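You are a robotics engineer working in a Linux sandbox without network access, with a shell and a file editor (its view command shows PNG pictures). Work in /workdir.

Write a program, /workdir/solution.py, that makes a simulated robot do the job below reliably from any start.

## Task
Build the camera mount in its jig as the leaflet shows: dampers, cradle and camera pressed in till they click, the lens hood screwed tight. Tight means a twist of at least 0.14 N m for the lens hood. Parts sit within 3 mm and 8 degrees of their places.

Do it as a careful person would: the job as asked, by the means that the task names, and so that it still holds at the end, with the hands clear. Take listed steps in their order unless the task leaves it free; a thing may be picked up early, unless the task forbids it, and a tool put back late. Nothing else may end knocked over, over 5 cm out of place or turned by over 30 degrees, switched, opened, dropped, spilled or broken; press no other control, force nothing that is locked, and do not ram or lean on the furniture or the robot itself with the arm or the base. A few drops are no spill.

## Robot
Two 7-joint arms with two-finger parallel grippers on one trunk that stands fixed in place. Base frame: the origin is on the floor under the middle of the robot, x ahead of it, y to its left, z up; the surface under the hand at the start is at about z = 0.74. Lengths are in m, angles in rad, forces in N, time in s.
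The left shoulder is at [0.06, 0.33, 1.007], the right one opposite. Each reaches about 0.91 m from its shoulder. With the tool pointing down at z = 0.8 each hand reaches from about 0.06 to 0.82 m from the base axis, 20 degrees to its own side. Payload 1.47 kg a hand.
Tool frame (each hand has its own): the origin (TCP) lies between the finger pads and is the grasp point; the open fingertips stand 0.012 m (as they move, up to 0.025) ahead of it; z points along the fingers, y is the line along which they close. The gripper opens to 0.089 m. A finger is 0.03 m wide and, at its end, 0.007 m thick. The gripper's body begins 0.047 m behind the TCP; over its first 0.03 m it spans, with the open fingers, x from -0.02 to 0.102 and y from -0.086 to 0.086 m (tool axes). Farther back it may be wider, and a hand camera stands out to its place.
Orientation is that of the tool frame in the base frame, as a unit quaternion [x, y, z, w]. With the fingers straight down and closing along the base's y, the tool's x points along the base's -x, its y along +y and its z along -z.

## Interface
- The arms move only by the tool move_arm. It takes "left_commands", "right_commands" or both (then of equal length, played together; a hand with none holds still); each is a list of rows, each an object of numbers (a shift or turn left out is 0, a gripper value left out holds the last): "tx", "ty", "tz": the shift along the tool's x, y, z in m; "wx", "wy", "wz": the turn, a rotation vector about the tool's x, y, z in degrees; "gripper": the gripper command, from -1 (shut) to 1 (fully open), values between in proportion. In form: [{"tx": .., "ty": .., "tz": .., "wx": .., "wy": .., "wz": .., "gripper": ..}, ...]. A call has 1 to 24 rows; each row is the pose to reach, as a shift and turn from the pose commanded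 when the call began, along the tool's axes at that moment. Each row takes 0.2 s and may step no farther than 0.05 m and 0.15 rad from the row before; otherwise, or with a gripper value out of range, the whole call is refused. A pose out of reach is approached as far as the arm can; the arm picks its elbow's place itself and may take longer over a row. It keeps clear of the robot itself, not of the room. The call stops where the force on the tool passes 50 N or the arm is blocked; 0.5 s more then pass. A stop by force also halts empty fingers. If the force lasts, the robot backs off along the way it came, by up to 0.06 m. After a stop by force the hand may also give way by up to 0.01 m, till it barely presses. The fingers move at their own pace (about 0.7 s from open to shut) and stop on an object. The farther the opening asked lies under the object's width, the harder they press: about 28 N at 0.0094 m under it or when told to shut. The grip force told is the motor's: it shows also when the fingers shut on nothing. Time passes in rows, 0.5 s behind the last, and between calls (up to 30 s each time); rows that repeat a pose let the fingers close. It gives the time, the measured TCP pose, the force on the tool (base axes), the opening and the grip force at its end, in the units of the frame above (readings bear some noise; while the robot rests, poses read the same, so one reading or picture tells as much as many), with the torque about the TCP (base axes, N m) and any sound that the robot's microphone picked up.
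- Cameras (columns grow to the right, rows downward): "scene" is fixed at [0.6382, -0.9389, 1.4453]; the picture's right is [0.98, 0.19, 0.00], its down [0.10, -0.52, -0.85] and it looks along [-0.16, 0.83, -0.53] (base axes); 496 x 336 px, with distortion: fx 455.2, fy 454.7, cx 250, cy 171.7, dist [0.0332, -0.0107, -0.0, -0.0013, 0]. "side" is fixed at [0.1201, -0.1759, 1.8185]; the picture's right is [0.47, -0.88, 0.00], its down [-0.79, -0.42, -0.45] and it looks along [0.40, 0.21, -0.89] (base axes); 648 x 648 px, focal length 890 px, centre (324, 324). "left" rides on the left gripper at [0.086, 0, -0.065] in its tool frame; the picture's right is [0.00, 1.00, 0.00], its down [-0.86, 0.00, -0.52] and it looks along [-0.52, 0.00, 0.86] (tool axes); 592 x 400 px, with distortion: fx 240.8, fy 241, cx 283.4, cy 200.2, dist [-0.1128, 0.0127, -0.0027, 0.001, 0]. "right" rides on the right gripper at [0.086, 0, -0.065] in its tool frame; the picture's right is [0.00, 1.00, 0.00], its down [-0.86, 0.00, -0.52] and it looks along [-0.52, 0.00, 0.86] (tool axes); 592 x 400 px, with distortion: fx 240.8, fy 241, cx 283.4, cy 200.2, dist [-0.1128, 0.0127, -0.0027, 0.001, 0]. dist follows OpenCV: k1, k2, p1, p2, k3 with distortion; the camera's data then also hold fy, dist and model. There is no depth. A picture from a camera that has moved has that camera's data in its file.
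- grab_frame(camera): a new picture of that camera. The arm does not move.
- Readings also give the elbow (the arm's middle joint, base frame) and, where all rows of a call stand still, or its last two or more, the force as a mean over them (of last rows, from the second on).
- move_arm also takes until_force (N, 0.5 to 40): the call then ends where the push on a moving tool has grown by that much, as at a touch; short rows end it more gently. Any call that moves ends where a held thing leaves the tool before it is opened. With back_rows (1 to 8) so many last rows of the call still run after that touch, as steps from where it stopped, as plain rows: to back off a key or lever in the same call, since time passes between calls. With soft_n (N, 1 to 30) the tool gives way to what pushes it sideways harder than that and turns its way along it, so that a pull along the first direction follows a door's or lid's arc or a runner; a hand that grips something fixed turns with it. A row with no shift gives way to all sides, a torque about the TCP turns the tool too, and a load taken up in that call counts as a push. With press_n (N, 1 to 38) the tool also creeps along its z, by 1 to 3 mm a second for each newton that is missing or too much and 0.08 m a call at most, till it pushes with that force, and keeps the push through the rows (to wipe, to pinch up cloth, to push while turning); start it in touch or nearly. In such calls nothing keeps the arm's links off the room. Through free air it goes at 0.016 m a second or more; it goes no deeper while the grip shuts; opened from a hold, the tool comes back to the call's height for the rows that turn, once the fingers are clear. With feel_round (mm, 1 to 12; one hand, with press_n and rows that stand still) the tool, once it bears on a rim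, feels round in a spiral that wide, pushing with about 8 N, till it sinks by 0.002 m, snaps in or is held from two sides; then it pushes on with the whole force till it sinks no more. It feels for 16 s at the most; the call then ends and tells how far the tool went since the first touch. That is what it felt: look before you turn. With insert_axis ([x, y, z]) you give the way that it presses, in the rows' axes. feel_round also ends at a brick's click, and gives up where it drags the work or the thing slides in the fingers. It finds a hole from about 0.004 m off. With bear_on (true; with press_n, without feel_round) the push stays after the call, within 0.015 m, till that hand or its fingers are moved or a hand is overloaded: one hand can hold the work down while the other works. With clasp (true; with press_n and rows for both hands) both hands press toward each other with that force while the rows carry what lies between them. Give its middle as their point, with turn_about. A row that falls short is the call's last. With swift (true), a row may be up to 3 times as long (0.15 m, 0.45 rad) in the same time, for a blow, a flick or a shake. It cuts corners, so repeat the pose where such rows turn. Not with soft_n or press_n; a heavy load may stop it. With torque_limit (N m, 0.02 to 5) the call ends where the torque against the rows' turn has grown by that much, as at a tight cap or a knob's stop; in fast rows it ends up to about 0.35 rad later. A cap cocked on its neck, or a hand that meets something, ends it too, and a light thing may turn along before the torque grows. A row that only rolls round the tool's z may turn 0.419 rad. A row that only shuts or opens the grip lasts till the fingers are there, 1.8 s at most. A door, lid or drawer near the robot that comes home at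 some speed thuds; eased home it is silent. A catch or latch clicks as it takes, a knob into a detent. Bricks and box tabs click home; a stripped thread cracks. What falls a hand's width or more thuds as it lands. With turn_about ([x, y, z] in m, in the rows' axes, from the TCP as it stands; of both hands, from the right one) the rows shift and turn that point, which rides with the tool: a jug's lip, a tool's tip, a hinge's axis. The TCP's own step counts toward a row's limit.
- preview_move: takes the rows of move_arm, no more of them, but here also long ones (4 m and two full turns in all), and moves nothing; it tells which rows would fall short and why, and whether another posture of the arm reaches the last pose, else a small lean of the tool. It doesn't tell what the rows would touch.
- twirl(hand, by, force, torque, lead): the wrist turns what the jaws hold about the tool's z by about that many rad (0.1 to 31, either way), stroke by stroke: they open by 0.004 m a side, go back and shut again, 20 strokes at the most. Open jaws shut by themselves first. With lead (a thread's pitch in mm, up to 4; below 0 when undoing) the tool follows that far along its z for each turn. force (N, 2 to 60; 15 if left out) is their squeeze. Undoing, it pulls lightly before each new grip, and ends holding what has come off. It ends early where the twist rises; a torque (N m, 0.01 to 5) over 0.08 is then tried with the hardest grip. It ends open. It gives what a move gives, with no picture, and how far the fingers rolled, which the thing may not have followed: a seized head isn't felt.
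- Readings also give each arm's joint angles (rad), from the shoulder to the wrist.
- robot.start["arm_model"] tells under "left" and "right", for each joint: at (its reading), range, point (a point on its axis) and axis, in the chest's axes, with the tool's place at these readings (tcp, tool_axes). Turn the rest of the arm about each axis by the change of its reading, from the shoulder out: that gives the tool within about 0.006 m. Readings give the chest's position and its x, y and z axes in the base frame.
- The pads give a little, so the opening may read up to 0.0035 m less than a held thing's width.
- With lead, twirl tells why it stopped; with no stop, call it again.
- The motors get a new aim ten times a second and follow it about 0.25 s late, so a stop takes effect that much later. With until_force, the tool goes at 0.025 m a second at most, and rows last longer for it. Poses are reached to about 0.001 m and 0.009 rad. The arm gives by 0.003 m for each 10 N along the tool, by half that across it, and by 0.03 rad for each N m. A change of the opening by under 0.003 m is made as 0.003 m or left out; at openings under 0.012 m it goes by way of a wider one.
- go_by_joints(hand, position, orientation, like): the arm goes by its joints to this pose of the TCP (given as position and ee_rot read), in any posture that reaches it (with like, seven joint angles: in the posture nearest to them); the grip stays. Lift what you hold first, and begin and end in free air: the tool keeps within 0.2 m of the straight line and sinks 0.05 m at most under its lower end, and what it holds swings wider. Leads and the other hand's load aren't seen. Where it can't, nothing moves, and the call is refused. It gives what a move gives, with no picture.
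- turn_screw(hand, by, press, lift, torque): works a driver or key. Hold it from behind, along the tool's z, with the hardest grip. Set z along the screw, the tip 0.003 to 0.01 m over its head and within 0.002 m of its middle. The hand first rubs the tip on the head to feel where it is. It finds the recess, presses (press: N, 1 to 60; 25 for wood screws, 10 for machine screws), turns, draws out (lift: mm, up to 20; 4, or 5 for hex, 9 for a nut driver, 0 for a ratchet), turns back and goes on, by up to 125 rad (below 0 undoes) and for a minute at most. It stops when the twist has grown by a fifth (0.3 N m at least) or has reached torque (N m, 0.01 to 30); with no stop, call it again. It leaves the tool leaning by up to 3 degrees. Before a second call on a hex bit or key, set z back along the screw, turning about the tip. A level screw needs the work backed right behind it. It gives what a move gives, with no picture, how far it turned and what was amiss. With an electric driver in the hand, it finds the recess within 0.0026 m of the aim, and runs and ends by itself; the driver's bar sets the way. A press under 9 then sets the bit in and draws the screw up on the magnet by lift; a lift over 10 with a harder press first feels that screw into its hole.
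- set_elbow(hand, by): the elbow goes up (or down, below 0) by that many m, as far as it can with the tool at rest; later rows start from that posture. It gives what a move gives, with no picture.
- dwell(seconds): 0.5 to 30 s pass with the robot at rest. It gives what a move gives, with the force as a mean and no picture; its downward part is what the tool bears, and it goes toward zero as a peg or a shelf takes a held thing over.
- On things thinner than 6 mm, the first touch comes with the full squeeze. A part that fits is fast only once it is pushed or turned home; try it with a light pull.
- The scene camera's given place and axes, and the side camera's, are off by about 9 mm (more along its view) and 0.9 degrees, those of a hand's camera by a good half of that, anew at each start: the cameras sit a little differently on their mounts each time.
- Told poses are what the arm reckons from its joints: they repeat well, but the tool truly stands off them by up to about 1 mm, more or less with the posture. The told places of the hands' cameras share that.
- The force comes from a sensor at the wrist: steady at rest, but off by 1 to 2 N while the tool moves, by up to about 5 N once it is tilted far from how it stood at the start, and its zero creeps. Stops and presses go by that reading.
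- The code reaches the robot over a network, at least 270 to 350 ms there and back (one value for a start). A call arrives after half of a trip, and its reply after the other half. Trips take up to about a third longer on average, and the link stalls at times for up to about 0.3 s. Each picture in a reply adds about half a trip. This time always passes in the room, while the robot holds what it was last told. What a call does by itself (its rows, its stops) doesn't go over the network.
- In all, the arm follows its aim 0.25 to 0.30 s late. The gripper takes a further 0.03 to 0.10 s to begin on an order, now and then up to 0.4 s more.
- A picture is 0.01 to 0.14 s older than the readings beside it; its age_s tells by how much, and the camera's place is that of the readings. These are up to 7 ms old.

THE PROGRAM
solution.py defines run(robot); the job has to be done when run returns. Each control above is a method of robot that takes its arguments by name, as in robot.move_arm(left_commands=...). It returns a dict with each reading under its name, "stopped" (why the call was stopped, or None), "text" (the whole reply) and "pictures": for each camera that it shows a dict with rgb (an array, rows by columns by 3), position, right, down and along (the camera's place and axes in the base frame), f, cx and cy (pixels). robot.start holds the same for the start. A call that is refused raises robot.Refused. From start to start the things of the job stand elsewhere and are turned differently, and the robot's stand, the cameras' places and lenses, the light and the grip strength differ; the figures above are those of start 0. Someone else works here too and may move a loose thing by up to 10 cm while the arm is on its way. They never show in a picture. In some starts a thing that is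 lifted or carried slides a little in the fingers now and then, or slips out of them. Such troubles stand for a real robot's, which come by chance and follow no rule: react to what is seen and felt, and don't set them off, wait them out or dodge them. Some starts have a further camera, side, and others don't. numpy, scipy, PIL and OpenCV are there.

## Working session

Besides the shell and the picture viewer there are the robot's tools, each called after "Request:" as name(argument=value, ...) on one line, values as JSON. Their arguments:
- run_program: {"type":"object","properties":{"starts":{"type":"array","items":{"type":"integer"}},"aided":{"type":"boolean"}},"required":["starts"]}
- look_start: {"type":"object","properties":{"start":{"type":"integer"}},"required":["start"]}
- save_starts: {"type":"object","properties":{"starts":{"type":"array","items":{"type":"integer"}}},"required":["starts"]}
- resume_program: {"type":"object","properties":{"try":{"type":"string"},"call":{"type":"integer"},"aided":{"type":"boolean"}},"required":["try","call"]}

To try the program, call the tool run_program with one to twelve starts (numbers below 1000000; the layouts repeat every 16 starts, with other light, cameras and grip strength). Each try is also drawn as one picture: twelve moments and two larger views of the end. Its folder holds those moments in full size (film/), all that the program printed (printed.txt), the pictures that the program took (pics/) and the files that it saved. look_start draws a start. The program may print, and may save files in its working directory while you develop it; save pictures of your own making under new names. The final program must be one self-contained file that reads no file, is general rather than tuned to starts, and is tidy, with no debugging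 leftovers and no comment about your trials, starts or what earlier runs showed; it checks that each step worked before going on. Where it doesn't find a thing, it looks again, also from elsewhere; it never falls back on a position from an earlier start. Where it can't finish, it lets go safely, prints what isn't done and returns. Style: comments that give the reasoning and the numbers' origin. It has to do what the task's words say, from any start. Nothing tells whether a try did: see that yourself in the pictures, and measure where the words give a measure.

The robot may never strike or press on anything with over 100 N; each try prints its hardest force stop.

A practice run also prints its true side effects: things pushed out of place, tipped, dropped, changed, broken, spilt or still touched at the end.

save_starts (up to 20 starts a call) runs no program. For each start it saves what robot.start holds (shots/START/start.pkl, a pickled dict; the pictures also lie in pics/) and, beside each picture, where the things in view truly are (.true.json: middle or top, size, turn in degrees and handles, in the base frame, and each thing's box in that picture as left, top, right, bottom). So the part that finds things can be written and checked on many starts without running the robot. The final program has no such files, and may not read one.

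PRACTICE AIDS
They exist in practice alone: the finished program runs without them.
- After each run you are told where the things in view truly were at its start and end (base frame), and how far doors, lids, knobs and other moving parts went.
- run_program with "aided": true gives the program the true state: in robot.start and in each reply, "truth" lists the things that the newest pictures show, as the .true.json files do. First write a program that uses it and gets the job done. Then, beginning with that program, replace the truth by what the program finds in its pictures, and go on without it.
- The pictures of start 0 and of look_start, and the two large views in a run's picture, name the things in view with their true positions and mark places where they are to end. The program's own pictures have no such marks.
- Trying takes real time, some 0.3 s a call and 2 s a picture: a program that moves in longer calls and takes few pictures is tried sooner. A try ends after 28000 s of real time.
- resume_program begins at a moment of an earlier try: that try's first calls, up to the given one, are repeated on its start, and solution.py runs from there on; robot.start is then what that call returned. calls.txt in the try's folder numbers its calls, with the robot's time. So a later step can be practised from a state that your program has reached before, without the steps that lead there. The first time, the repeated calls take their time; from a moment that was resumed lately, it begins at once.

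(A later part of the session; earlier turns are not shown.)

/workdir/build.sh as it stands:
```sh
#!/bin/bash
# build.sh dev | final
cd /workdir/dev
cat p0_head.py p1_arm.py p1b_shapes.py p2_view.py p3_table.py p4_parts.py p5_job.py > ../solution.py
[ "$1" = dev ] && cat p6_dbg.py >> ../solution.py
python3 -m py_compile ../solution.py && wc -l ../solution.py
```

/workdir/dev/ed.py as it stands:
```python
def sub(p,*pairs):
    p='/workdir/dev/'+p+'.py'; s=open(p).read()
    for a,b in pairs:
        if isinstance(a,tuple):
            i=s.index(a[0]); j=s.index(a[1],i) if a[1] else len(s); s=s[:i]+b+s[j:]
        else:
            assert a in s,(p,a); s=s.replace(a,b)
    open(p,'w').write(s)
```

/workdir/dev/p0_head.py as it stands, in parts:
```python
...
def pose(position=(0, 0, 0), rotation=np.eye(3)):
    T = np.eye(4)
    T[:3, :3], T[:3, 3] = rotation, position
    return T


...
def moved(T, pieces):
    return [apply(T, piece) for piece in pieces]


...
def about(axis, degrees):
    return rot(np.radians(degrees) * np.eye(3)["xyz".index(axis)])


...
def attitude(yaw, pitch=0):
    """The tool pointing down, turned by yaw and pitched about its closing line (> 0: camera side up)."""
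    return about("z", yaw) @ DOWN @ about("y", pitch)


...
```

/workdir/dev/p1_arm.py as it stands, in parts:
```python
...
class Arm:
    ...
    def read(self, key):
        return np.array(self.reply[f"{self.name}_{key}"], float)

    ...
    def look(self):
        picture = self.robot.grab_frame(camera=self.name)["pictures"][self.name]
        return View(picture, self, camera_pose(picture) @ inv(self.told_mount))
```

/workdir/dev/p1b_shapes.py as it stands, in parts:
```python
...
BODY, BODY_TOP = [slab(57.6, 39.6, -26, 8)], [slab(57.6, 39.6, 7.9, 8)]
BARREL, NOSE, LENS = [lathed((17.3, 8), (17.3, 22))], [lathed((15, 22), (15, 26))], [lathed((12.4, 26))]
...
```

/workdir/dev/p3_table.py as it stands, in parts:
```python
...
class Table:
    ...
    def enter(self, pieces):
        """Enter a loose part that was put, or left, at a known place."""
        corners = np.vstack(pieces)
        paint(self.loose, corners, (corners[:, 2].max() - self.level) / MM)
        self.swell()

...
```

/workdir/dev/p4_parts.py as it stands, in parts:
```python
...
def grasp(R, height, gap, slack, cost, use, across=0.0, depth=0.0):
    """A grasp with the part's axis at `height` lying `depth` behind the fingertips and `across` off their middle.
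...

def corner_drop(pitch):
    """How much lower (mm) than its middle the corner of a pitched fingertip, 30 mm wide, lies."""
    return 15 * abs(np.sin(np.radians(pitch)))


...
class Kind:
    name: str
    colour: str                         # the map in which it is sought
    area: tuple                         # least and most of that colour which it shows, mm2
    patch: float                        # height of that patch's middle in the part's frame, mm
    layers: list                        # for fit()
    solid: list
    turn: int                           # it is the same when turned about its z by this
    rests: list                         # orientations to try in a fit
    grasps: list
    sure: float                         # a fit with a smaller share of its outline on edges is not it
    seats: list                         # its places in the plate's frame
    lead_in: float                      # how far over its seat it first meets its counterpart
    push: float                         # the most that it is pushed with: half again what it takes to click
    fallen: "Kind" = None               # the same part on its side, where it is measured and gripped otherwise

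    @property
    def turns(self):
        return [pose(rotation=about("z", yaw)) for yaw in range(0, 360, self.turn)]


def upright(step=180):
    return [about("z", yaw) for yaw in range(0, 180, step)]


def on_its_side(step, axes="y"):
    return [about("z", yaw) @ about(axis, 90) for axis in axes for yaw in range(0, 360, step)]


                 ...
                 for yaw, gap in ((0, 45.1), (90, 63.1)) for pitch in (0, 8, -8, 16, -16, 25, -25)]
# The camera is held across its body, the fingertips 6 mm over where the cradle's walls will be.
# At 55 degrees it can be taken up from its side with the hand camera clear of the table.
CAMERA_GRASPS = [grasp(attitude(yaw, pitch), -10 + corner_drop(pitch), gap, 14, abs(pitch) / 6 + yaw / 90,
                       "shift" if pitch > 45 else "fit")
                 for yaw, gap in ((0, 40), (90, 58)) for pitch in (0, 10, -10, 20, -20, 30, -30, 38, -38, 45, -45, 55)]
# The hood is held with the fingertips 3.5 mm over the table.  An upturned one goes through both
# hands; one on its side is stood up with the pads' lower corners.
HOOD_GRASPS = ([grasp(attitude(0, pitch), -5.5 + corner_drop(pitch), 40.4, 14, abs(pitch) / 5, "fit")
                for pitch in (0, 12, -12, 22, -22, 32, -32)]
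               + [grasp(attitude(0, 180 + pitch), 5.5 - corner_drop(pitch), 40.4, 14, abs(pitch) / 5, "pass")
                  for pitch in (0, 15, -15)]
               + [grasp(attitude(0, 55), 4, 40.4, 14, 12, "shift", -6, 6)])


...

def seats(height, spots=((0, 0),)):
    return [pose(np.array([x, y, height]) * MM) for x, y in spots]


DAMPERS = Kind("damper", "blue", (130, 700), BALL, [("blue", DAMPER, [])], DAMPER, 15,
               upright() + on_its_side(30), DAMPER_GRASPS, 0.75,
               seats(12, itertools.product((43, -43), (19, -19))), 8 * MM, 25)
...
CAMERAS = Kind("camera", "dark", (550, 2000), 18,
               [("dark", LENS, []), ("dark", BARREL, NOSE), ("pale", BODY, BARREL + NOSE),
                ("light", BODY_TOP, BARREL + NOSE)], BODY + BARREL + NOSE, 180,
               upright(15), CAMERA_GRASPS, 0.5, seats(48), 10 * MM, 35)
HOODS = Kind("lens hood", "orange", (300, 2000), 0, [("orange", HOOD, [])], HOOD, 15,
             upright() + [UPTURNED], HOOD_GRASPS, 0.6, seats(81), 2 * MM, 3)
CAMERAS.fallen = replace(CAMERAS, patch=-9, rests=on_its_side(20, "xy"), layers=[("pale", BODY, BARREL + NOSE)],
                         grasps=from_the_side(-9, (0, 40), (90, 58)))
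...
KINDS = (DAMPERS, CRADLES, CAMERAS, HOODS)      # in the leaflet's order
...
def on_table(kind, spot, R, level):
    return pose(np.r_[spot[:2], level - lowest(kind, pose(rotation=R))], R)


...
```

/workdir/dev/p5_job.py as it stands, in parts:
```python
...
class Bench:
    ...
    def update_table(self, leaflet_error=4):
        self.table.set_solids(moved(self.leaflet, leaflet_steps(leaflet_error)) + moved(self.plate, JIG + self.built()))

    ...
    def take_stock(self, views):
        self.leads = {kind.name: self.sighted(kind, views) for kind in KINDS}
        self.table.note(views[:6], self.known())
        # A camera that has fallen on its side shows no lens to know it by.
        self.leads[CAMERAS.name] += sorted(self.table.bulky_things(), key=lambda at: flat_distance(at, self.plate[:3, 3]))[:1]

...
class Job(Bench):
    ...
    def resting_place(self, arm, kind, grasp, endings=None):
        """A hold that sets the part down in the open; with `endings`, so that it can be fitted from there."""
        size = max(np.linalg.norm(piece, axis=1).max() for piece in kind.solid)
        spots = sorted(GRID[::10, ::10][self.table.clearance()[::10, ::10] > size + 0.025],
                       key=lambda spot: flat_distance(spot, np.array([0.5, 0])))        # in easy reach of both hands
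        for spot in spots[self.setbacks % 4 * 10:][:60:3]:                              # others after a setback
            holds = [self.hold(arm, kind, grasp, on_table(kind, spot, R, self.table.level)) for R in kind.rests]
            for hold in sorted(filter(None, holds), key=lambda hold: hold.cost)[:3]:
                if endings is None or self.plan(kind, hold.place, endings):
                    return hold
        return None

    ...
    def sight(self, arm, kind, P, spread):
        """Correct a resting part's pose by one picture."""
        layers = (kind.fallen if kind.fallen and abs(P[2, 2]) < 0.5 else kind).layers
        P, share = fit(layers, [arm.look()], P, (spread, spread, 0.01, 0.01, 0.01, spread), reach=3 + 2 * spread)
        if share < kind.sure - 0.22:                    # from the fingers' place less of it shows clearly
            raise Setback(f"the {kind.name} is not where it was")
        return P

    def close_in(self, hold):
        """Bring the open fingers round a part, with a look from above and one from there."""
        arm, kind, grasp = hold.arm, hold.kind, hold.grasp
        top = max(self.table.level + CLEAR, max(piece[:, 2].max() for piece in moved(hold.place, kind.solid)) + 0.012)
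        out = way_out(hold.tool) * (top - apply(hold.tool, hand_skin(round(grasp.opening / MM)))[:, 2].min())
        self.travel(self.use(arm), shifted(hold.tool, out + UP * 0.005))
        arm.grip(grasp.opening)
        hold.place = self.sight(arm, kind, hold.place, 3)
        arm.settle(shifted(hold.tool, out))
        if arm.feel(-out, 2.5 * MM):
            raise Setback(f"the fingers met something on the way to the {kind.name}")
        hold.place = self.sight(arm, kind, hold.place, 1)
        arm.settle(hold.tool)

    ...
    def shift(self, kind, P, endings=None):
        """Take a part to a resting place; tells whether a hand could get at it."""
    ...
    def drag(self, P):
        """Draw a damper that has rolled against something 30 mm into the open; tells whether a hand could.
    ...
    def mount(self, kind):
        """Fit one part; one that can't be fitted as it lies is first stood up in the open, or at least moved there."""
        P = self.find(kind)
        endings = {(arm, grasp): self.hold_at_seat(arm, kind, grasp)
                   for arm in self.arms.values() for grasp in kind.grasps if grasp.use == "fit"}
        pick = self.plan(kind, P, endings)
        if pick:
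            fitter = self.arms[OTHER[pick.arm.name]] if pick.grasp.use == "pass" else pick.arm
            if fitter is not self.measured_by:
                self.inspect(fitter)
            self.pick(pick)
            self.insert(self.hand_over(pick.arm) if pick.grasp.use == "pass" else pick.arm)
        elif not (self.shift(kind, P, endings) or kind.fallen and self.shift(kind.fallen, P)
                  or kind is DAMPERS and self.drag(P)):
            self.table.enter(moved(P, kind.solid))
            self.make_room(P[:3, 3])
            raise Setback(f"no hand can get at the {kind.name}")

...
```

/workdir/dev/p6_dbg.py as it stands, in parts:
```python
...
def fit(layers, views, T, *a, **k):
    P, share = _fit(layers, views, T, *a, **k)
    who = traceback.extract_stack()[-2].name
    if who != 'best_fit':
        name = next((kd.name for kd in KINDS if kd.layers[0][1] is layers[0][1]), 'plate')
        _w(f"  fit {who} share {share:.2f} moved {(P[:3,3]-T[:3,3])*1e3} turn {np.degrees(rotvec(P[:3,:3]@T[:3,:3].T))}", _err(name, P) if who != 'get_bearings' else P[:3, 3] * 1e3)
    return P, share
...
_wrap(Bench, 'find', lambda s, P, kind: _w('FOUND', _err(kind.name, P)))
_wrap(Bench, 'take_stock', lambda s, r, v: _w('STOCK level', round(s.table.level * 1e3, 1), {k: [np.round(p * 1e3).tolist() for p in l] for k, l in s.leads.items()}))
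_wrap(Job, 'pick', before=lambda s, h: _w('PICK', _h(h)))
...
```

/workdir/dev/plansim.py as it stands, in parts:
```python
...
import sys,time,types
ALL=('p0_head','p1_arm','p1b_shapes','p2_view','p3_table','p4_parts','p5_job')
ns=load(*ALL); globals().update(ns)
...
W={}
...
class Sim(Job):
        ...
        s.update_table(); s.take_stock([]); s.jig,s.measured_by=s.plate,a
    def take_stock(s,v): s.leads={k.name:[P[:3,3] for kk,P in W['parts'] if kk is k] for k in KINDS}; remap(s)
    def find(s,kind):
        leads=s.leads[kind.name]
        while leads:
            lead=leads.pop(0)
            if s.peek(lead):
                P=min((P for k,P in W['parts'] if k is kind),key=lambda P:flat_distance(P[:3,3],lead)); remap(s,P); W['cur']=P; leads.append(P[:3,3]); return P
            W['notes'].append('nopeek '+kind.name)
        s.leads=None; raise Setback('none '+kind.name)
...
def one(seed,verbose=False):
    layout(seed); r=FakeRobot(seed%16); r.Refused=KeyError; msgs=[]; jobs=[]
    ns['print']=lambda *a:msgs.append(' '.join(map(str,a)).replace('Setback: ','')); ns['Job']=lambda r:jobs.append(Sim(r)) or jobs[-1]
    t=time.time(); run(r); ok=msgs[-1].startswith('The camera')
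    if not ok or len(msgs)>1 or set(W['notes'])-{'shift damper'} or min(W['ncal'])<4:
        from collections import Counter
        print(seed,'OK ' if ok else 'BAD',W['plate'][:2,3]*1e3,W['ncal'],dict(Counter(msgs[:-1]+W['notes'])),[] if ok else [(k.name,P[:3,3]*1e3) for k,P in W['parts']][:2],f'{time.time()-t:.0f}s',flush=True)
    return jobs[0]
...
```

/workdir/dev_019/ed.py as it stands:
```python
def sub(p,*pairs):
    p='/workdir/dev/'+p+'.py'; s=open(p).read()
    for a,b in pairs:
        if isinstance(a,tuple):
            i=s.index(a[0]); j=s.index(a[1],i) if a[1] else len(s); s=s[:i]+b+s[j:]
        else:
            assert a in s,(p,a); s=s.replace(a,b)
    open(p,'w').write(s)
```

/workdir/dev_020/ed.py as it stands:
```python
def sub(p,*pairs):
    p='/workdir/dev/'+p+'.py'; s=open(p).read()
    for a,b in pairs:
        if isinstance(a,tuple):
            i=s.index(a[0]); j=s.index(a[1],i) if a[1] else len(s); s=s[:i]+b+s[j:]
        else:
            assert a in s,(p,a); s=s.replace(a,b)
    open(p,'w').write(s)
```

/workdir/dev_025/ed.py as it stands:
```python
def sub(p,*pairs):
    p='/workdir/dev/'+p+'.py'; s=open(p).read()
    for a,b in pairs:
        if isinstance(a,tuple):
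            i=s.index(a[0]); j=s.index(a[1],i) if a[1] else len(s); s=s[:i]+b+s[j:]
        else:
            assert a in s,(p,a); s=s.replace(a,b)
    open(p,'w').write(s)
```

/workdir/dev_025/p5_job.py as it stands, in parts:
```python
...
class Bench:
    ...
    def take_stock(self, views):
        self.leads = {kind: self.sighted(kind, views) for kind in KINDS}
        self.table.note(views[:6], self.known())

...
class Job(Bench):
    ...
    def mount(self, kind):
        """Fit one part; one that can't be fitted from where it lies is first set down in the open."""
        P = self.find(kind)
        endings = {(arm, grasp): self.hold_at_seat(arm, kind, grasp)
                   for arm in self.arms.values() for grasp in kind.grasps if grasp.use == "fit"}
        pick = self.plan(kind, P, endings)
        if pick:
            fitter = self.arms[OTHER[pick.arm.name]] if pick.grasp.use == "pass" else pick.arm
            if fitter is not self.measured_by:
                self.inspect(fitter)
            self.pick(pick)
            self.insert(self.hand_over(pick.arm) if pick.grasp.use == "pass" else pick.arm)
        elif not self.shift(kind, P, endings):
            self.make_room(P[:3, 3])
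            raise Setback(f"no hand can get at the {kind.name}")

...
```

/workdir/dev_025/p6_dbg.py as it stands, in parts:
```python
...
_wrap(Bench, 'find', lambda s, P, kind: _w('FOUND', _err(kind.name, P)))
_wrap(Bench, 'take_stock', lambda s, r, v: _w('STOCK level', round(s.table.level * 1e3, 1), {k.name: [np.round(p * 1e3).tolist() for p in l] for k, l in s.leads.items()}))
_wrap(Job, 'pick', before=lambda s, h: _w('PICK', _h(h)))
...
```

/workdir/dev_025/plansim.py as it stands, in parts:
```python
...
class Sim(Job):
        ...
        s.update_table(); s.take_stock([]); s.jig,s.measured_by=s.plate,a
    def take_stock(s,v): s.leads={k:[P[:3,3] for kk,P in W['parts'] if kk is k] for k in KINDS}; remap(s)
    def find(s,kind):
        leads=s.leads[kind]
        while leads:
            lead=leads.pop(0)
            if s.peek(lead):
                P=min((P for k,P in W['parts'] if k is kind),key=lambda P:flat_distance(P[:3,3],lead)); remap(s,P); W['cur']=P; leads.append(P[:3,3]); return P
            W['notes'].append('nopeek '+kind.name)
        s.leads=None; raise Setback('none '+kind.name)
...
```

```bash
cd /workdir; for s in 320 321 322 323 324 325; do echo == $s; grep -E "FOUND (cam|lens)|PICK.*(cam|lens)|SETDOWN|LAID|TURNED|>>>|HANDOVER" runs/028_start$s/trace.txt | cut -c1-150 | head -34; done
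```

```text
== 320
[ 212  381.6] FOUND camera at [671.1 -69.8 767.3] tilt 0.0 ERR [-0.9  0.2  1.3] truetilt 0 yaw -0.0
[ 212  381.6] PICK left camera grasp 11 shift cost 11.6 roll 67 lean 55
[ 223  410.1] SETDOWN left camera grasp ? shift cost 11.4 roll 0 lean 35 [450.    0.  769.1]
[ 229  425.6] LAID camera
[ 238  445.2] FOUND camera at [450.3  -0.2 770.1] tilt 90.0 ERR [ 0.3 -0.2  1.1] truetilt 90 yaw -58.0
[ 238  445.2] PICK left camera grasp 0 shift cost 2.2 roll -1 lean 0
[ 251  479.9] SETDOWN left camera grasp 0 shift cost 3.9 roll 145 lean 0 [450.    0.  769.1]
[ 256  494.2] TURNED [-0.2  1.  -0. ]
[ 275  527.9] FOUND camera at [450.2  -0.4 769.3] tilt 90.0 ERR [-0.8  0.6  0.3] truetilt 90 yaw 49.5
[ 275  527.9] PICK right camera grasp 6 fit cost 18.8 roll -118 lean 60
[ 361  705.1] FOUND lens hood at [462.5 138.6 750.5] tilt 0.0 ERR [-0.5 -0.4  1.5] truetilt 0
[ 361  705.1] PICK left lens hood grasp 10 shift cost 14.2 roll -52 lean 55
[ 372  728.3] SETDOWN left lens hood grasp ? shift cost 14.8 roll -50 lean 35 [470.    0.  760.6]
[ 378  743.4] LAID lens hood
[ 386  761.6] FOUND lens hood at [468.6   1.9 761.8] tilt 90.0 ERR [-0.4 -0.1  0.8] truetilt 90
[ 386  761.6] PICK left lens hood grasp 0 shift cost 2.6 roll -51 lean 0
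[ 397  789.1] SETDOWN left lens hood grasp 0 shift cost 3.7 roll 94 lean 0 [470.    0.  760.6]
[ 402  803.4] TURNED [ 0.6  0.8 -0. ]
[ 423  842.6] FOUND lens hood at [469.4  -0.5 761.8] tilt 90.0 ERR [-0.6 -0.5  1.8] truetilt 90
[ 423  842.6] PICK right lens hood grasp 0 shift cost 2.8 roll 17 lean 0
[ 436  871.0] SETDOWN right lens hood grasp 0 shift cost 2.3 roll 21 lean 0 [470.    0.  760.6]
[ 447  889.0] FOUND lens hood at [469.9  -0.7 761.6] tilt 90.0 ERR [-0.1  0.3  1.6] truetilt 90
[ 447  889.0] PICK right lens hood grasp 0 shift cost 2.3 roll 21 lean 0
[ 454  903.0] SETDOWN right lens hood grasp 0 shift cost 2.3 roll 21 lean 0 [470.    0.  760.6]
[ 465  921.2] FOUND lens hood at [469.1   0.7 761.6] tilt 90.0 ERR [-0.9  0.7  0.6] truetilt 90
[ 465  921.2] PICK right lens hood grasp 0 shift cost 2.3 roll 21 lean 0
[ 475  939.6] SETDOWN right lens hood grasp 0 shift cost 2.3 roll 21 lean 0 [470.    0.  760.6]
[ 486  957.8] FOUND lens hood at [469.4   0.1 761.8] tilt 90.0 ERR [-0.6  0.1  0.8] truetilt 90
[ 486  957.8] PICK right lens hood grasp 0 shift cost 2.3 roll 22 lean 0
[ 496  976.4] SETDOWN right lens hood grasp 0 shift cost 2.3 roll 21 lean 0 [470.    0.  760.6]
[ 507  994.7] FOUND lens hood at [470.1   1.1 761.6] tilt 90.0 ERR [-0.9  0.1  1.6] truetilt 90
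[ 507  994.7] PICK right lens hood grasp 0 shift cost 2.3 roll 21 lean 0
[ 516 1012.0] SETDOWN right lens hood grasp 0 shift cost 2.3 roll 21 lean 0 [470.    0.  760.6]
[ 527 1030.3] FOUND lens hood at [469.6   0.5 762.1] tilt 90.0 ERR [-0.4  0.5  2.1] truetilt 90
== 321
[ 214  392.0] FOUND camera at [634.8 -43.3 766. ] tilt 0.0 ERR [-0.2 -0.3  0. ] truetilt 0 yaw 0.4
[ 214  392.0] PICK left camera grasp 23 shift cost 12.5 roll 63 lean 55
[ 228  426.5] SETDOWN left camera grasp ? shift cost 13.2 roll -47 lean 35 [450.  -20.  759.5]
[ 234  444.0] LAID camera
[ 243  464.2] FOUND camera at [450.3 -20.5 760.3] tilt 90.2 ERR [ 0.3 -0.5  0.3] truetilt 90 yaw 0.5
[ 243  464.2] PICK right camera grasp 3 shift cost 2.8 roll 51 lean 1
[ 246  477.7] >>> Setback: the camera is not where it was 
[ 252  487.8] >>> Setback: no loose camera was where it had been seen 
[ 277  543.7] FOUND camera at [404.   20.5 760.8] tilt 90.0 ERR [ 1.  -1.5  0.8] truetilt 90 yaw -1.5
[ 284  567.0] PICK right camera grasp 18 fit cost 20.5 roll 49 lean 60
[ 296  593.6] >>> Setback: the camera is not seen in the fingers 
[ 297  597.6] SETDOWN right camera grasp ? fit cost 8.8 roll -15 lean 30 [350.  -40.  765.7]
[ 307  619.5] FOUND camera at [348.4 -39.7 766.5] tilt 0.0 ERR [0.4 0.3 0.5] truetilt 0 yaw 0.2
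[ 314  640.5] PICK left camera grasp 0 fit cost 7.5 roll -8 lean 0
[ 356  712.8] FOUND lens hood at [442.2  81.7 750.3] tilt 0.0 ERR [ 0.2 -0.3  1.3] truetilt 0
[ 356  712.8] PICK left lens hood grasp 10 shift cost 14.2 roll 45 lean 55
[ 364  730.9] SETDOWN left lens hood grasp ? shift cost 15.6 roll -41 lean 35 [430. -80. 760.]
[ 372  751.8] LAID lens hood
[ 381  772.7] FOUND lens hood at [432.2 -79.7 761.3] tilt 90.0 ERR [0.2 0.3 0.3] truetilt 90
[ 381  772.7] PICK right lens hood grasp 1 shift cost 2.3 roll 56 lean 0
[ 391  795.7] SETDOWN right lens hood grasp 1 shift cost 1.8 roll -10 lean 0 [430. -80. 760.]
[ 396  808.7] TURNED [-0.9 -0.4 -0. ]
[ 419  851.2] FOUND lens hood at [428.4 -79.  760.8] tilt 90.0 ERR [ 0.4  0.  -0.2] truetilt 90
[ 419  851.2] PICK left lens hood grasp 6 fit cost 27.9 roll 74 lean 58
[ 484 1060.2] >>> The camera mount is built. 
[ 484 1060.2] >>> sim 1060 s, cpu 70 s, 114 views 
== 322
[ 231  421.5] FOUND camera at [ 842.5 -161.5  767.4] tilt 0.0 ERR [-0.5 -1.5  1.4] truetilt 0 yaw -0.1
[ 239  442.7] FOUND camera at [ 842.6 -161.5  767.8] tilt 0.0 ERR [-0.4 -1.5  1.8] truetilt 0 yaw 0.0
[ 239  442.7] PICK right camera grasp 17 fit cost 19.1 roll 8 lean 30
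[ 283  517.5] FOUND lens hood at [527.9 -48.5 750. ] tilt 0.0 ERR [-0.1 -0.5  1. ] truetilt 0
[ 283  517.5] PICK right lens hood grasp 10 shift cost 14.2 roll -48 lean 55
[ 292  538.1] SETDOWN right lens hood grasp ? shift cost 14.6 roll 51 lean 35 [490.    0.  760.4]
[ 300  559.2] LAID lens hood
[ 309  579.9] FOUND lens hood at [487.7  -0.6 761.3] tilt 90.0 ERR [-0.3 -0.6  0.3] truetilt 90
[ 309  579.9] PICK left lens hood grasp 1 shift cost 2.5 roll -52 lean 0
[ 316  594.6] SETDOWN left lens hood grasp 1 shift cost 2.2 roll -22 lean 0 [490.    0.  760.4]
[ 321  605.9] TURNED [-0.5  0.9  0. ]
[ 341  640.7] FOUND lens hood at [489.4  -0.4 762.2] tilt 90.0 ERR [ 0.4 -0.4  1.2] truetilt 90
[ 341  640.7] PICK right lens hood grasp 6 fit cost 19.4 roll -99 lean 58
[ 413  867.0] >>> The camera mount is built. 
[ 413  867.0] >>> sim 867 s, cpu 53 s, 100 views 
== 323
[ 168  311.1] >>> Setback: the left arm was stopped (stopped in row 7 (left hand): the held thing left the tool; the commanded pose is now the measure
[ 197  373.5] SETDOWN left damper grasp 47 shift cost 8.9 roll 43 lean 0 [470.  -60.  749.8]
[ 200  380.4] >>> Setback: the left arm was stopped (stopped in row 5 (left hand): the held thing left the tool; the commanded pose is now the measure
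[ 235  450.8] HANDOVER
[ 309  584.8] FOUND camera at [ 694.8 -175.8  767.5] tilt 0.0 ERR [-0.2  0.2  1.5] truetilt 0 yaw -0.2
[ 313  592.4] FOUND camera at [ 694.9 -176.1  767.8] tilt 0.0 ERR [-0.1 -0.1  1.8] truetilt 0 yaw -0.0
[ 313  592.4] PICK right camera grasp 12 fit cost 7.0 roll -76 lean 0
[ 347  654.6] FOUND lens hood at [ 675.5 -269.5  750.9] tilt 0.0 ERR [-0.5 -0.5  1.9] truetilt 0
[ 347  654.6] PICK right lens hood grasp 10 shift cost 14.1 roll 38 lean 55
[ 356  672.0] SETDOWN right lens hood grasp ? shift cost 15.7 roll 73 lean 35 [470.   80.  760.9]
[ 364  691.5] LAID lens hood
[ 376  715.6] FOUND lens hood at [470.8  77.5 762.1] tilt 90.0 ERR [-0.2 -0.5  1.1] truetilt 90
[ 376  715.6] PICK left lens hood grasp 1 shift cost 3.6 roll -28 lean 0
[ 384  732.4] SETDOWN left lens hood grasp 1 shift cost 3.1 roll -127 lean 0 [470.   80.  760.9]
[ 389  745.6] TURNED [0.9 0.4 0. ]
[ 413  791.5] FOUND lens hood at [470.9  80.3 761.6] tilt 90.0 ERR [-0.1 -0.7  1.6] truetilt 90
[ 418  800.6] PICK left lens hood grasp 6 fit cost 21.3 roll -129 lean 58
[ 418  800.6] >>> Setback: the left hand has no free way 
[ 426  817.8] FOUND lens hood at [470.8  80.6 762.4] tilt 90.0 ERR [-0.2 -0.4  2.4] truetilt 90
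[ 430  824.4] PICK left lens hood grasp 6 fit cost 21.3 roll -129 lean 58
[ 498 1039.3] >>> The camera mount is built. 
[ 498 1039.3] >>> sim 1039 s, cpu 57 s, 126 views 
== 324
[ 212  392.6] FOUND camera at [ 800.8 -186.6  766.9] tilt 0.0 ERR [-0.2  0.4  0.9] truetilt 0 yaw -0.1
[ 212  392.6] PICK right camera grasp 11 shift cost 11.2 roll -33 lean 55
[ 223  416.0] SETDOWN right camera grasp ? shift cost 11.6 roll -56 lean 35 [490.    0.  768.8]
[ 228  429.0] LAID camera
[ 237  447.2] FOUND camera at [488.9  -0.7 769.4] tilt 90.0 ERR [-0.1 -0.7  0.4] truetilt 90 yaw 12.1
[ 237  447.2] PICK left camera grasp 0 shift cost 2.1 roll 16 lean 0
[ 244  467.1] SETDOWN left camera grasp 0 shift cost 2.0 roll 8 lean 0 [490.    0.  768.8]
[ 249  477.8] TURNED [ 0.9 -0.5  0. ]
[ 271  521.5] FOUND camera at [490.6  -0.1 769.5] tilt 90.0 ERR [-0.4 -0.1  0.5] truetilt 90 yaw 29.0
[ 271  521.5] PICK right camera grasp 6 fit cost 17.8 roll 115 lean 60
[ 357  746.2] FOUND lens hood at [727.   82.  749.6] tilt 0.0 ERR [-1.  -1.   0.6] truetilt 0
[ 357  746.2] PICK left lens hood grasp 10 shift cost 24.0 roll -77 lean 55
[ 367  766.9] SETDOWN left lens hood grasp ? shift cost 14.6 roll -51 lean 35 [490.    0.  760.3]
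[ 374  782.9] LAID lens hood
[ 380  792.0] FOUND lens hood at [488.   -0.  761.5] tilt 90.0 ERR [-1.  -0.   0.5] truetilt 90
[ 380  792.0] PICK right lens hood grasp 1 shift cost 2.5 roll 52 lean 0
[ 392  820.3] SETDOWN right lens hood grasp 1 shift cost 2.4 roll 45 lean 0 [490.    0.  760.3]
[ 397  831.1] TURNED [-0.1 -1.  -0. ]
[ 419  873.0] FOUND lens hood at [490.2  -0.6 761.3] tilt 90.0 ERR [-0.8  0.4  0.3] truetilt 90
[ 419  873.0] PICK right lens hood grasp 6 fit cost 18.5 roll 47 lean 58
[ 490 1096.0] >>> The camera mount is built. 
[ 490 1096.0] >>> sim 1096 s, cpu 62 s, 110 views 
== 325
[ 236  429.0] FOUND camera at [ 685.8 -252.   767.2] tilt 0.0 ERR [0.8 0.  1.2] truetilt 0 yaw 0.4
[ 236  429.0] PICK right camera grasp 11 shift cost 11.4 roll -48 lean 55
[ 246  452.0] SETDOWN right camera grasp ? shift cost 11.7 roll 41 lean 35 [490.    0.  769.1]
[ 254  472.9] LAID camera
[ 260  481.8] FOUND camera at [490.6   0.5 769.6] tilt 90.0 ERR [0.6 1.5 0.6] truetilt 90 yaw -46.4
[ 260  481.8] PICK right camera grasp 0 shift cost 2.3 roll 44 lean 0
[ 269  504.0] SETDOWN right camera grasp 0 shift cost 3.6 roll -144 lean 0 [490.    0.  769.1]
[ 275  519.9] TURNED [-0.3 -1.   0. ]
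[ 306  590.6] FOUND camera at [489.3   1.9 768.9] tilt 90.0 ERR [-0.7  0.9 -0.1] truetilt 90 yaw 83.2
[ 310  603.3] PICK left camera grasp 6 fit cost 18.1 roll 114 lean 60
[ 372  753.2] FOUND lens hood at [771.9  -1.7 750.4] tilt 0.0 ERR [0.9 1.3 1.4] truetilt 0
[ 372  753.2] PICK left lens hood grasp 10 shift cost 14.1 roll -36 lean 55
[ 384  783.7] SETDOWN left lens hood grasp ? shift cost 14.6 roll -51 lean 35 [490.    0.  760.6]
[ 391  800.4] LAID lens hood
[ 399  819.5] FOUND lens hood at [491.2   1.4 761.4] tilt 90.0 ERR [0.2 1.4 1.4] truetilt 90
[ 399  819.5] PICK left lens hood grasp 0 shift cost 2.5 roll -53 lean 0
[ 413  850.8] SETDOWN left lens hood grasp 0 shift cost 3.3 roll 121 lean 0 [490.    0.  760.6]
[ 419  866.1] TURNED [0.1 1.  0. ]
[ 438  900.4] FOUND lens hood at [491.1  -0.3 760.8] tilt 90.0 ERR [1.1 0.7 0.8] truetilt 90
[ 438  900.4] PICK left lens hood grasp 6 fit cost 18.6 roll -61 lean 58
[ 510 1125.2] >>> The camera mount is built. 
[ 510 1125.2] >>> sim 1125 s, cpu 68 s, 116 views 
```

```bash
cd /workdir/dev; python3 - <<'E'
from ed import sub
s=open('p5_job.py').read()
for a in ('CAMERAS','DAMPERS','kind','hold.kind'): s=s.replace(f"self.leads[{a}.name]",f"self.leads[{a}]")
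s=s.replace("self.leads = {kind.name: self.sighted","self.leads = {kind: self.sighted")
open('p5_job.py','w').write(s)
sub('p6_dbg',("{k: [np.round","{k.name: [np.round"))
sub('plansim',("s.leads={k.name:","s.leads={k:"),("s.leads[kind.name]","s.leads[kind]"))
sub('p4_parts',
 ('''def corner_drop(pitch):''','''def side_grasps(height, *ways):
    """Grasps from straight above on a part that has fallen on its side, for (yaw, gap) pairs."""
    return [grasp(attitude(yaw, pitch), height, gap, 14, 10, "shift", 0, 10) for yaw, gap in ways for pitch in (90, -90)]


def corner_drop(pitch):'''),
 (("# The camera is held across its body","def seats"),
'''# The camera is held across its body, the fingertips 6 mm over where the cradle's walls will be.
CAMERA_GRASPS = ([grasp(attitude(yaw, pitch), -10 + corner_drop(pitch), gap, 14, abs(pitch) / 6 + yaw / 90, "fit")
                  for yaw, gap in ((0, 40), (90, 58)) for pitch in (0, 10, -10, 20, -20, 30, -30, 38, -38, 45, -45)]
                 + side_grasps(-9, (0, 40), (90, 58)))
# The hood is held with the fingertips 3.5 mm over the table; an upturned one goes through both hands.
HOOD_GRASPS = ([grasp(attitude(0, pitch), -5.5 + corner_drop(pitch), 40.4, 14, abs(pitch) / 5, "fit")
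                for pitch in (0, 12, -12, 22, -22, 32, -32)]
               + [grasp(attitude(0, 180 + pitch), 5.5 - corner_drop(pitch), 40.4, 14, abs(pitch) / 5, "pass")
                  for pitch in (0, 15, -15)]
               + side_grasps(0, (0, 39.6)))


'''),
 (("CAMERAS.fallen = ","KINDS ="),
'''CAMERAS.fallen = replace(CAMERAS, patch=-9, rests=on_its_side(20, "xy"), layers=[("pale", BODY, BARREL + NOSE)])
HOODS.fallen = replace(HOODS, rests=on_its_side(30))
'''),
 ("# the same part on its side, where it is measured and gripped otherwise","# the same part on its side, if that takes other rests or layers"),
 ('''        return [pose(rotation=about("z", yaw)) for yaw in range(0, 360, self.turn)]
''','''        return [pose(rotation=about("z", yaw)) for yaw in range(0, 360, self.turn)]

    def posed(self, T):
        """The description that suits the part when it is tilted as T is."""
        return self.fallen if self.fallen and abs(T[2, 2]) < 0.5 else self
'''))
sub('p5_job',
 (("        elif not (self.shift(kind, P, endings) or kind.fallen","            self.table.enter(moved(P, kind.solid))"),
'''        elif not (self.shift(kind, P, endings) or kind is DAMPERS and self.drag(P)):
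'''),
 ('"""Fit one part; one that can\'t be fitted as it lies is first stood up in the open, or at least moved there."""','"""Fit one part; one that can\'t be fitted from where it lies is first set down in the open."""'),
 (("        layers = (kind.fallen if kind.fallen and","        if share < kind.sure - 0.22"),
'''        P, share = fit(kind.posed(P).layers, [arm.look()], P, (spread, spread, 0.01, 0.01, 0.01, spread),
                       reach=3 + 2 * spread)
'''),
 ('''            holds = [self.hold(arm, kind, grasp, on_table(kind, spot, R, self.table.level)) for R in kind.rests]
            for hold in sorted(filter(None, holds), key=lambda hold: hold.cost)[:3]:''',
'''            holds = [self.hold(arm, kind, grasp, on_table(kind, spot, R, self.table.level))
                     for R in kind.posed(grasp.tool).rests]
            for hold in sorted(filter(None, holds), key=lambda hold: hold.cost)[:12:3]:'''))
E
cat > t18.py <<'E'
# planner test: a fallen camera or hood at random places and yaws
import sys; sys.argv=sys.argv[:3]
import plansim as ps
from plansim import *
from collections import Counter
old=ps.layout
def lay(seed):
    old(seed); r=np.random.default_rng(seed+999)
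    W['parts']=[(k,on_table(k,P[:3,3],about('z',r.uniform(0,360))@(about('x',90) if k is CAMERAS and r.random()<.8 else about('y',90)),.74)) if k in (CAMERAS,HOODS) else (k,P) for k,P in W['parts'] if k in (CAMERAS,HOODS)]
ps.layout=lay
gb=Sim.get_bearings
def g2(s):
    gb(s); s.fitted=[(k,seat) for k in KINDS[:2] for seat in k.seats]; s.update_table()
Sim.get_bearings=g2
for seed in range(int(sys.argv[1]),int(sys.argv[2])): ps.one(seed)
E
nproc; export OMP_NUM_THREADS=1; (timeout 550 python3 t18.py 0 20 & timeout 550 python3 t18.py 20 40; wait) | cut -c1-260
```

```text
2
20 OK  [580. -60.] [5, 5] {'shift camera': 1} [] 7s
1 OK  [630.  40.] [5, 5] {'shift camera': 1, 'shift lens hood': 1} [] 9s
2 OK  [ 580. -110.] [5, 5] {'shift camera': 1} [] 7s
21 BAD [630. -60.] [5, 5] {'no hand can get at the lens hood': 29, 'shift camera': 1} [('lens hood', array([ 773., -115.,  760.]))] 20s
3 OK  [ 530. -110.] [5, 5] {'the right hand has no free way': 4, 'shift camera': 1} [] 16s
22 OK  [580.  40.] [5, 5] {'the left hand has no free way': 2, 'shift camera': 1, 'shift lens hood': 1} [] 14s
4 BAD [680.  90.] [3, 5] {'no hand can get at the camera': 27} [('camera', array([820., 139., 760.])), ('lens hood', array([623., 414., 760.]))] 14s
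23 BAD [630. -10.] [5, 5] {'no hand can get at the camera': 27} [('camera', array([ 758., -166.,  769.])), ('lens hood', array([475.,  57., 760.]))] 15s
5 OK  [ 630. -110.] [5, 5] {'shift camera': 1} [] 5s
24 OK  [580.  40.] [5, 5] {'the left hand has no free way': 2, 'shift lens hood': 1} [] 13s
6 BAD [630. -10.] [5, 5] {'no hand can get at the camera': 27} [('camera', array([ 810., -320.,  769.])), ('lens hood', array([727.,  46., 760.]))] 14s
25 BAD [580.  90.] [5, 5] {'no hand can get at the camera': 27} [('camera', array([714.,  23., 760.])), ('lens hood', array([465., 290., 760.]))] 12s
7 OK  [630.  40.] [5, 5] {'shift camera': 1} [] 10s
26 OK  [580. -10.] [5, 5] {'shift lens hood': 1} [] 7s
8 OK  [580. -60.] [5, 5] {'shift camera': 1} [] 6s
9 BAD [680.  90.] [3, 5] {'no hand can get at the camera': 27} [('camera', array([ 859., -107.,  769.])), ('lens hood', array([788., 386., 760.]))] 12s
27 BAD [630. -60.] [5, 5] {'no hand can get at the camera': 27} [('camera', array([ 836., -221.,  760.])), ('lens hood', array([730., 234., 760.]))] 18s
10 BAD [680. -60.] [5, 5] {'no hand can get at the camera': 27} [('camera', array([ 815., -255.,  760.])), ('lens hood', array([554., -95., 760.]))] 13s
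28 BAD [680. -60.] [5, 5] {'no hand can get at the camera': 27} [('camera', array([ 833., -383.,  760.])), ('lens hood', array([532., 147., 760.]))] 14s
11 BAD [580.  40.] [5, 5] {'no hand can get at the camera': 27} [('camera', array([ 733., -135.,  760.])), ('lens hood', array([657., 215., 760.]))] 13s
30 OK  [580.  40.] [5, 5] {'shift camera': 1, 'shift lens hood': 1} [] 6s
12 OK  [580.  90.] [5, 5] {'shift camera': 1} [] 5s
31 BAD [680. -10.] [5, 5] {'no hand can get at the camera': 27} [('camera', array([ 846., -252.,  760.])), ('lens hood', array([538., -28., 760.]))] 12s
13 BAD [680.  90.] [3, 5] {'no hand can get at the camera': 27} [('camera', array([744., -56., 760.])), ('lens hood', array([754., 420., 760.]))] 12s
32 OK  [580.  90.] [5, 5] {'the left hand has no free way': 2} [] 13s
14 BAD [630.  40.] [5, 5] {'no hand can get at the camera': 27} [('camera', array([ 790., -277.,  760.])), ('lens hood', array([734., -41., 760.]))] 13s
33 OK  [580. -60.] [5, 5] {'the left hand has no free way': 2, 'shift lens hood': 1} [] 12s
15 BAD [630.  40.] [5, 5] {'no hand can get at the camera': 27} [('camera', array([768., 107., 760.])), ('lens hood', array([700., 272., 760.]))] 11s
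34 OK  [ 530. -110.] [5, 5] {'shift camera': 1, 'shift lens hood': 1} [] 8s
35 OK  [580.  90.] [5, 5] {'shift lens hood': 1} [] 6s
16 OK  [630.  90.] [5, 5] {'the left hand has no free way': 2, 'shift camera': 1} [] 15s
17 OK  [ 630. -110.] [5, 5] {'shift camera': 1, 'shift lens hood': 1} [] 6s
36 OK  [580. -10.] [5, 5] {'shift camera': 1, 'shift lens hood': 1} [] 6s
18 OK  [580. -60.] [5, 5] {'shift camera': 1, 'shift lens hood': 1} [] 7s
38 OK  [580. -60.] [5, 5] {'shift camera': 1} [] 6s
39 OK  [630. -60.] [5, 5] {'shift camera': 1, 'shift lens hood': 1} [] 5s
19 OK  [580. -60.] [5, 5] {'the left hand has no free way': 2, 'shift lens hood': 1} [] 12s
```

```bash
cd /workdir/dev; python3 - <<'E'
from ed import sub
sub('p4_parts',
 (('def side_grasps','def corner_drop'),'''def side_grasps(height, *ways):
    """Grasps from above on a part that has fallen on its side, for (yaw, gap) pairs."""
    return [grasp(attitude(yaw, side * (90 + tilt)), height, gap, 14, 10 + abs(tilt) / 10, "shift", 0, 8)
            for yaw, gap in ways for side in (1, -1) for tilt in (0, 20, -20, 38)]


'''))
E
export OMP_NUM_THREADS=1; (timeout 550 python3 t18.py 0 20 & timeout 550 python3 t18.py 20 40; wait) | grep BAD | cut -c1-260
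```

```text
27 BAD [630. -60.] [5, 5] {'no hand can get at the camera': 27} [('camera', array([ 836., -221.,  760.])), ('lens hood', array([730., 234., 760.]))] 13s
28 BAD [680. -60.] [5, 5] {'no hand can get at the camera': 27} [('camera', array([ 833., -383.,  760.])), ('lens hood', array([532., 147., 760.]))] 12s
9 BAD [680.  90.] [3, 5] {'no hand can get at the camera': 27} [('camera', array([ 859., -107.,  769.])), ('lens hood', array([788., 386., 760.]))] 12s
10 BAD [680. -60.] [5, 5] {'no hand can get at the camera': 27} [('camera', array([ 815., -255.,  760.])), ('lens hood', array([554., -95., 760.]))] 11s
15 BAD [630.  40.] [5, 5] {'no hand can get at the camera': 27} [('camera', array([768., 107., 760.])), ('lens hood', array([700., 272., 760.]))] 16s
```

```bash
cd /workdir; ./build.sh dev; cat dev/probe6.py >> solution.py; ls runs | grep ^026
```

```text
1755 ../solution.py
026_start304
026_start306
026_start307
026_start308
026_start309
026_start310
026_start311
026_start312
026_start313
026_start314
026_start318
026_start319
```

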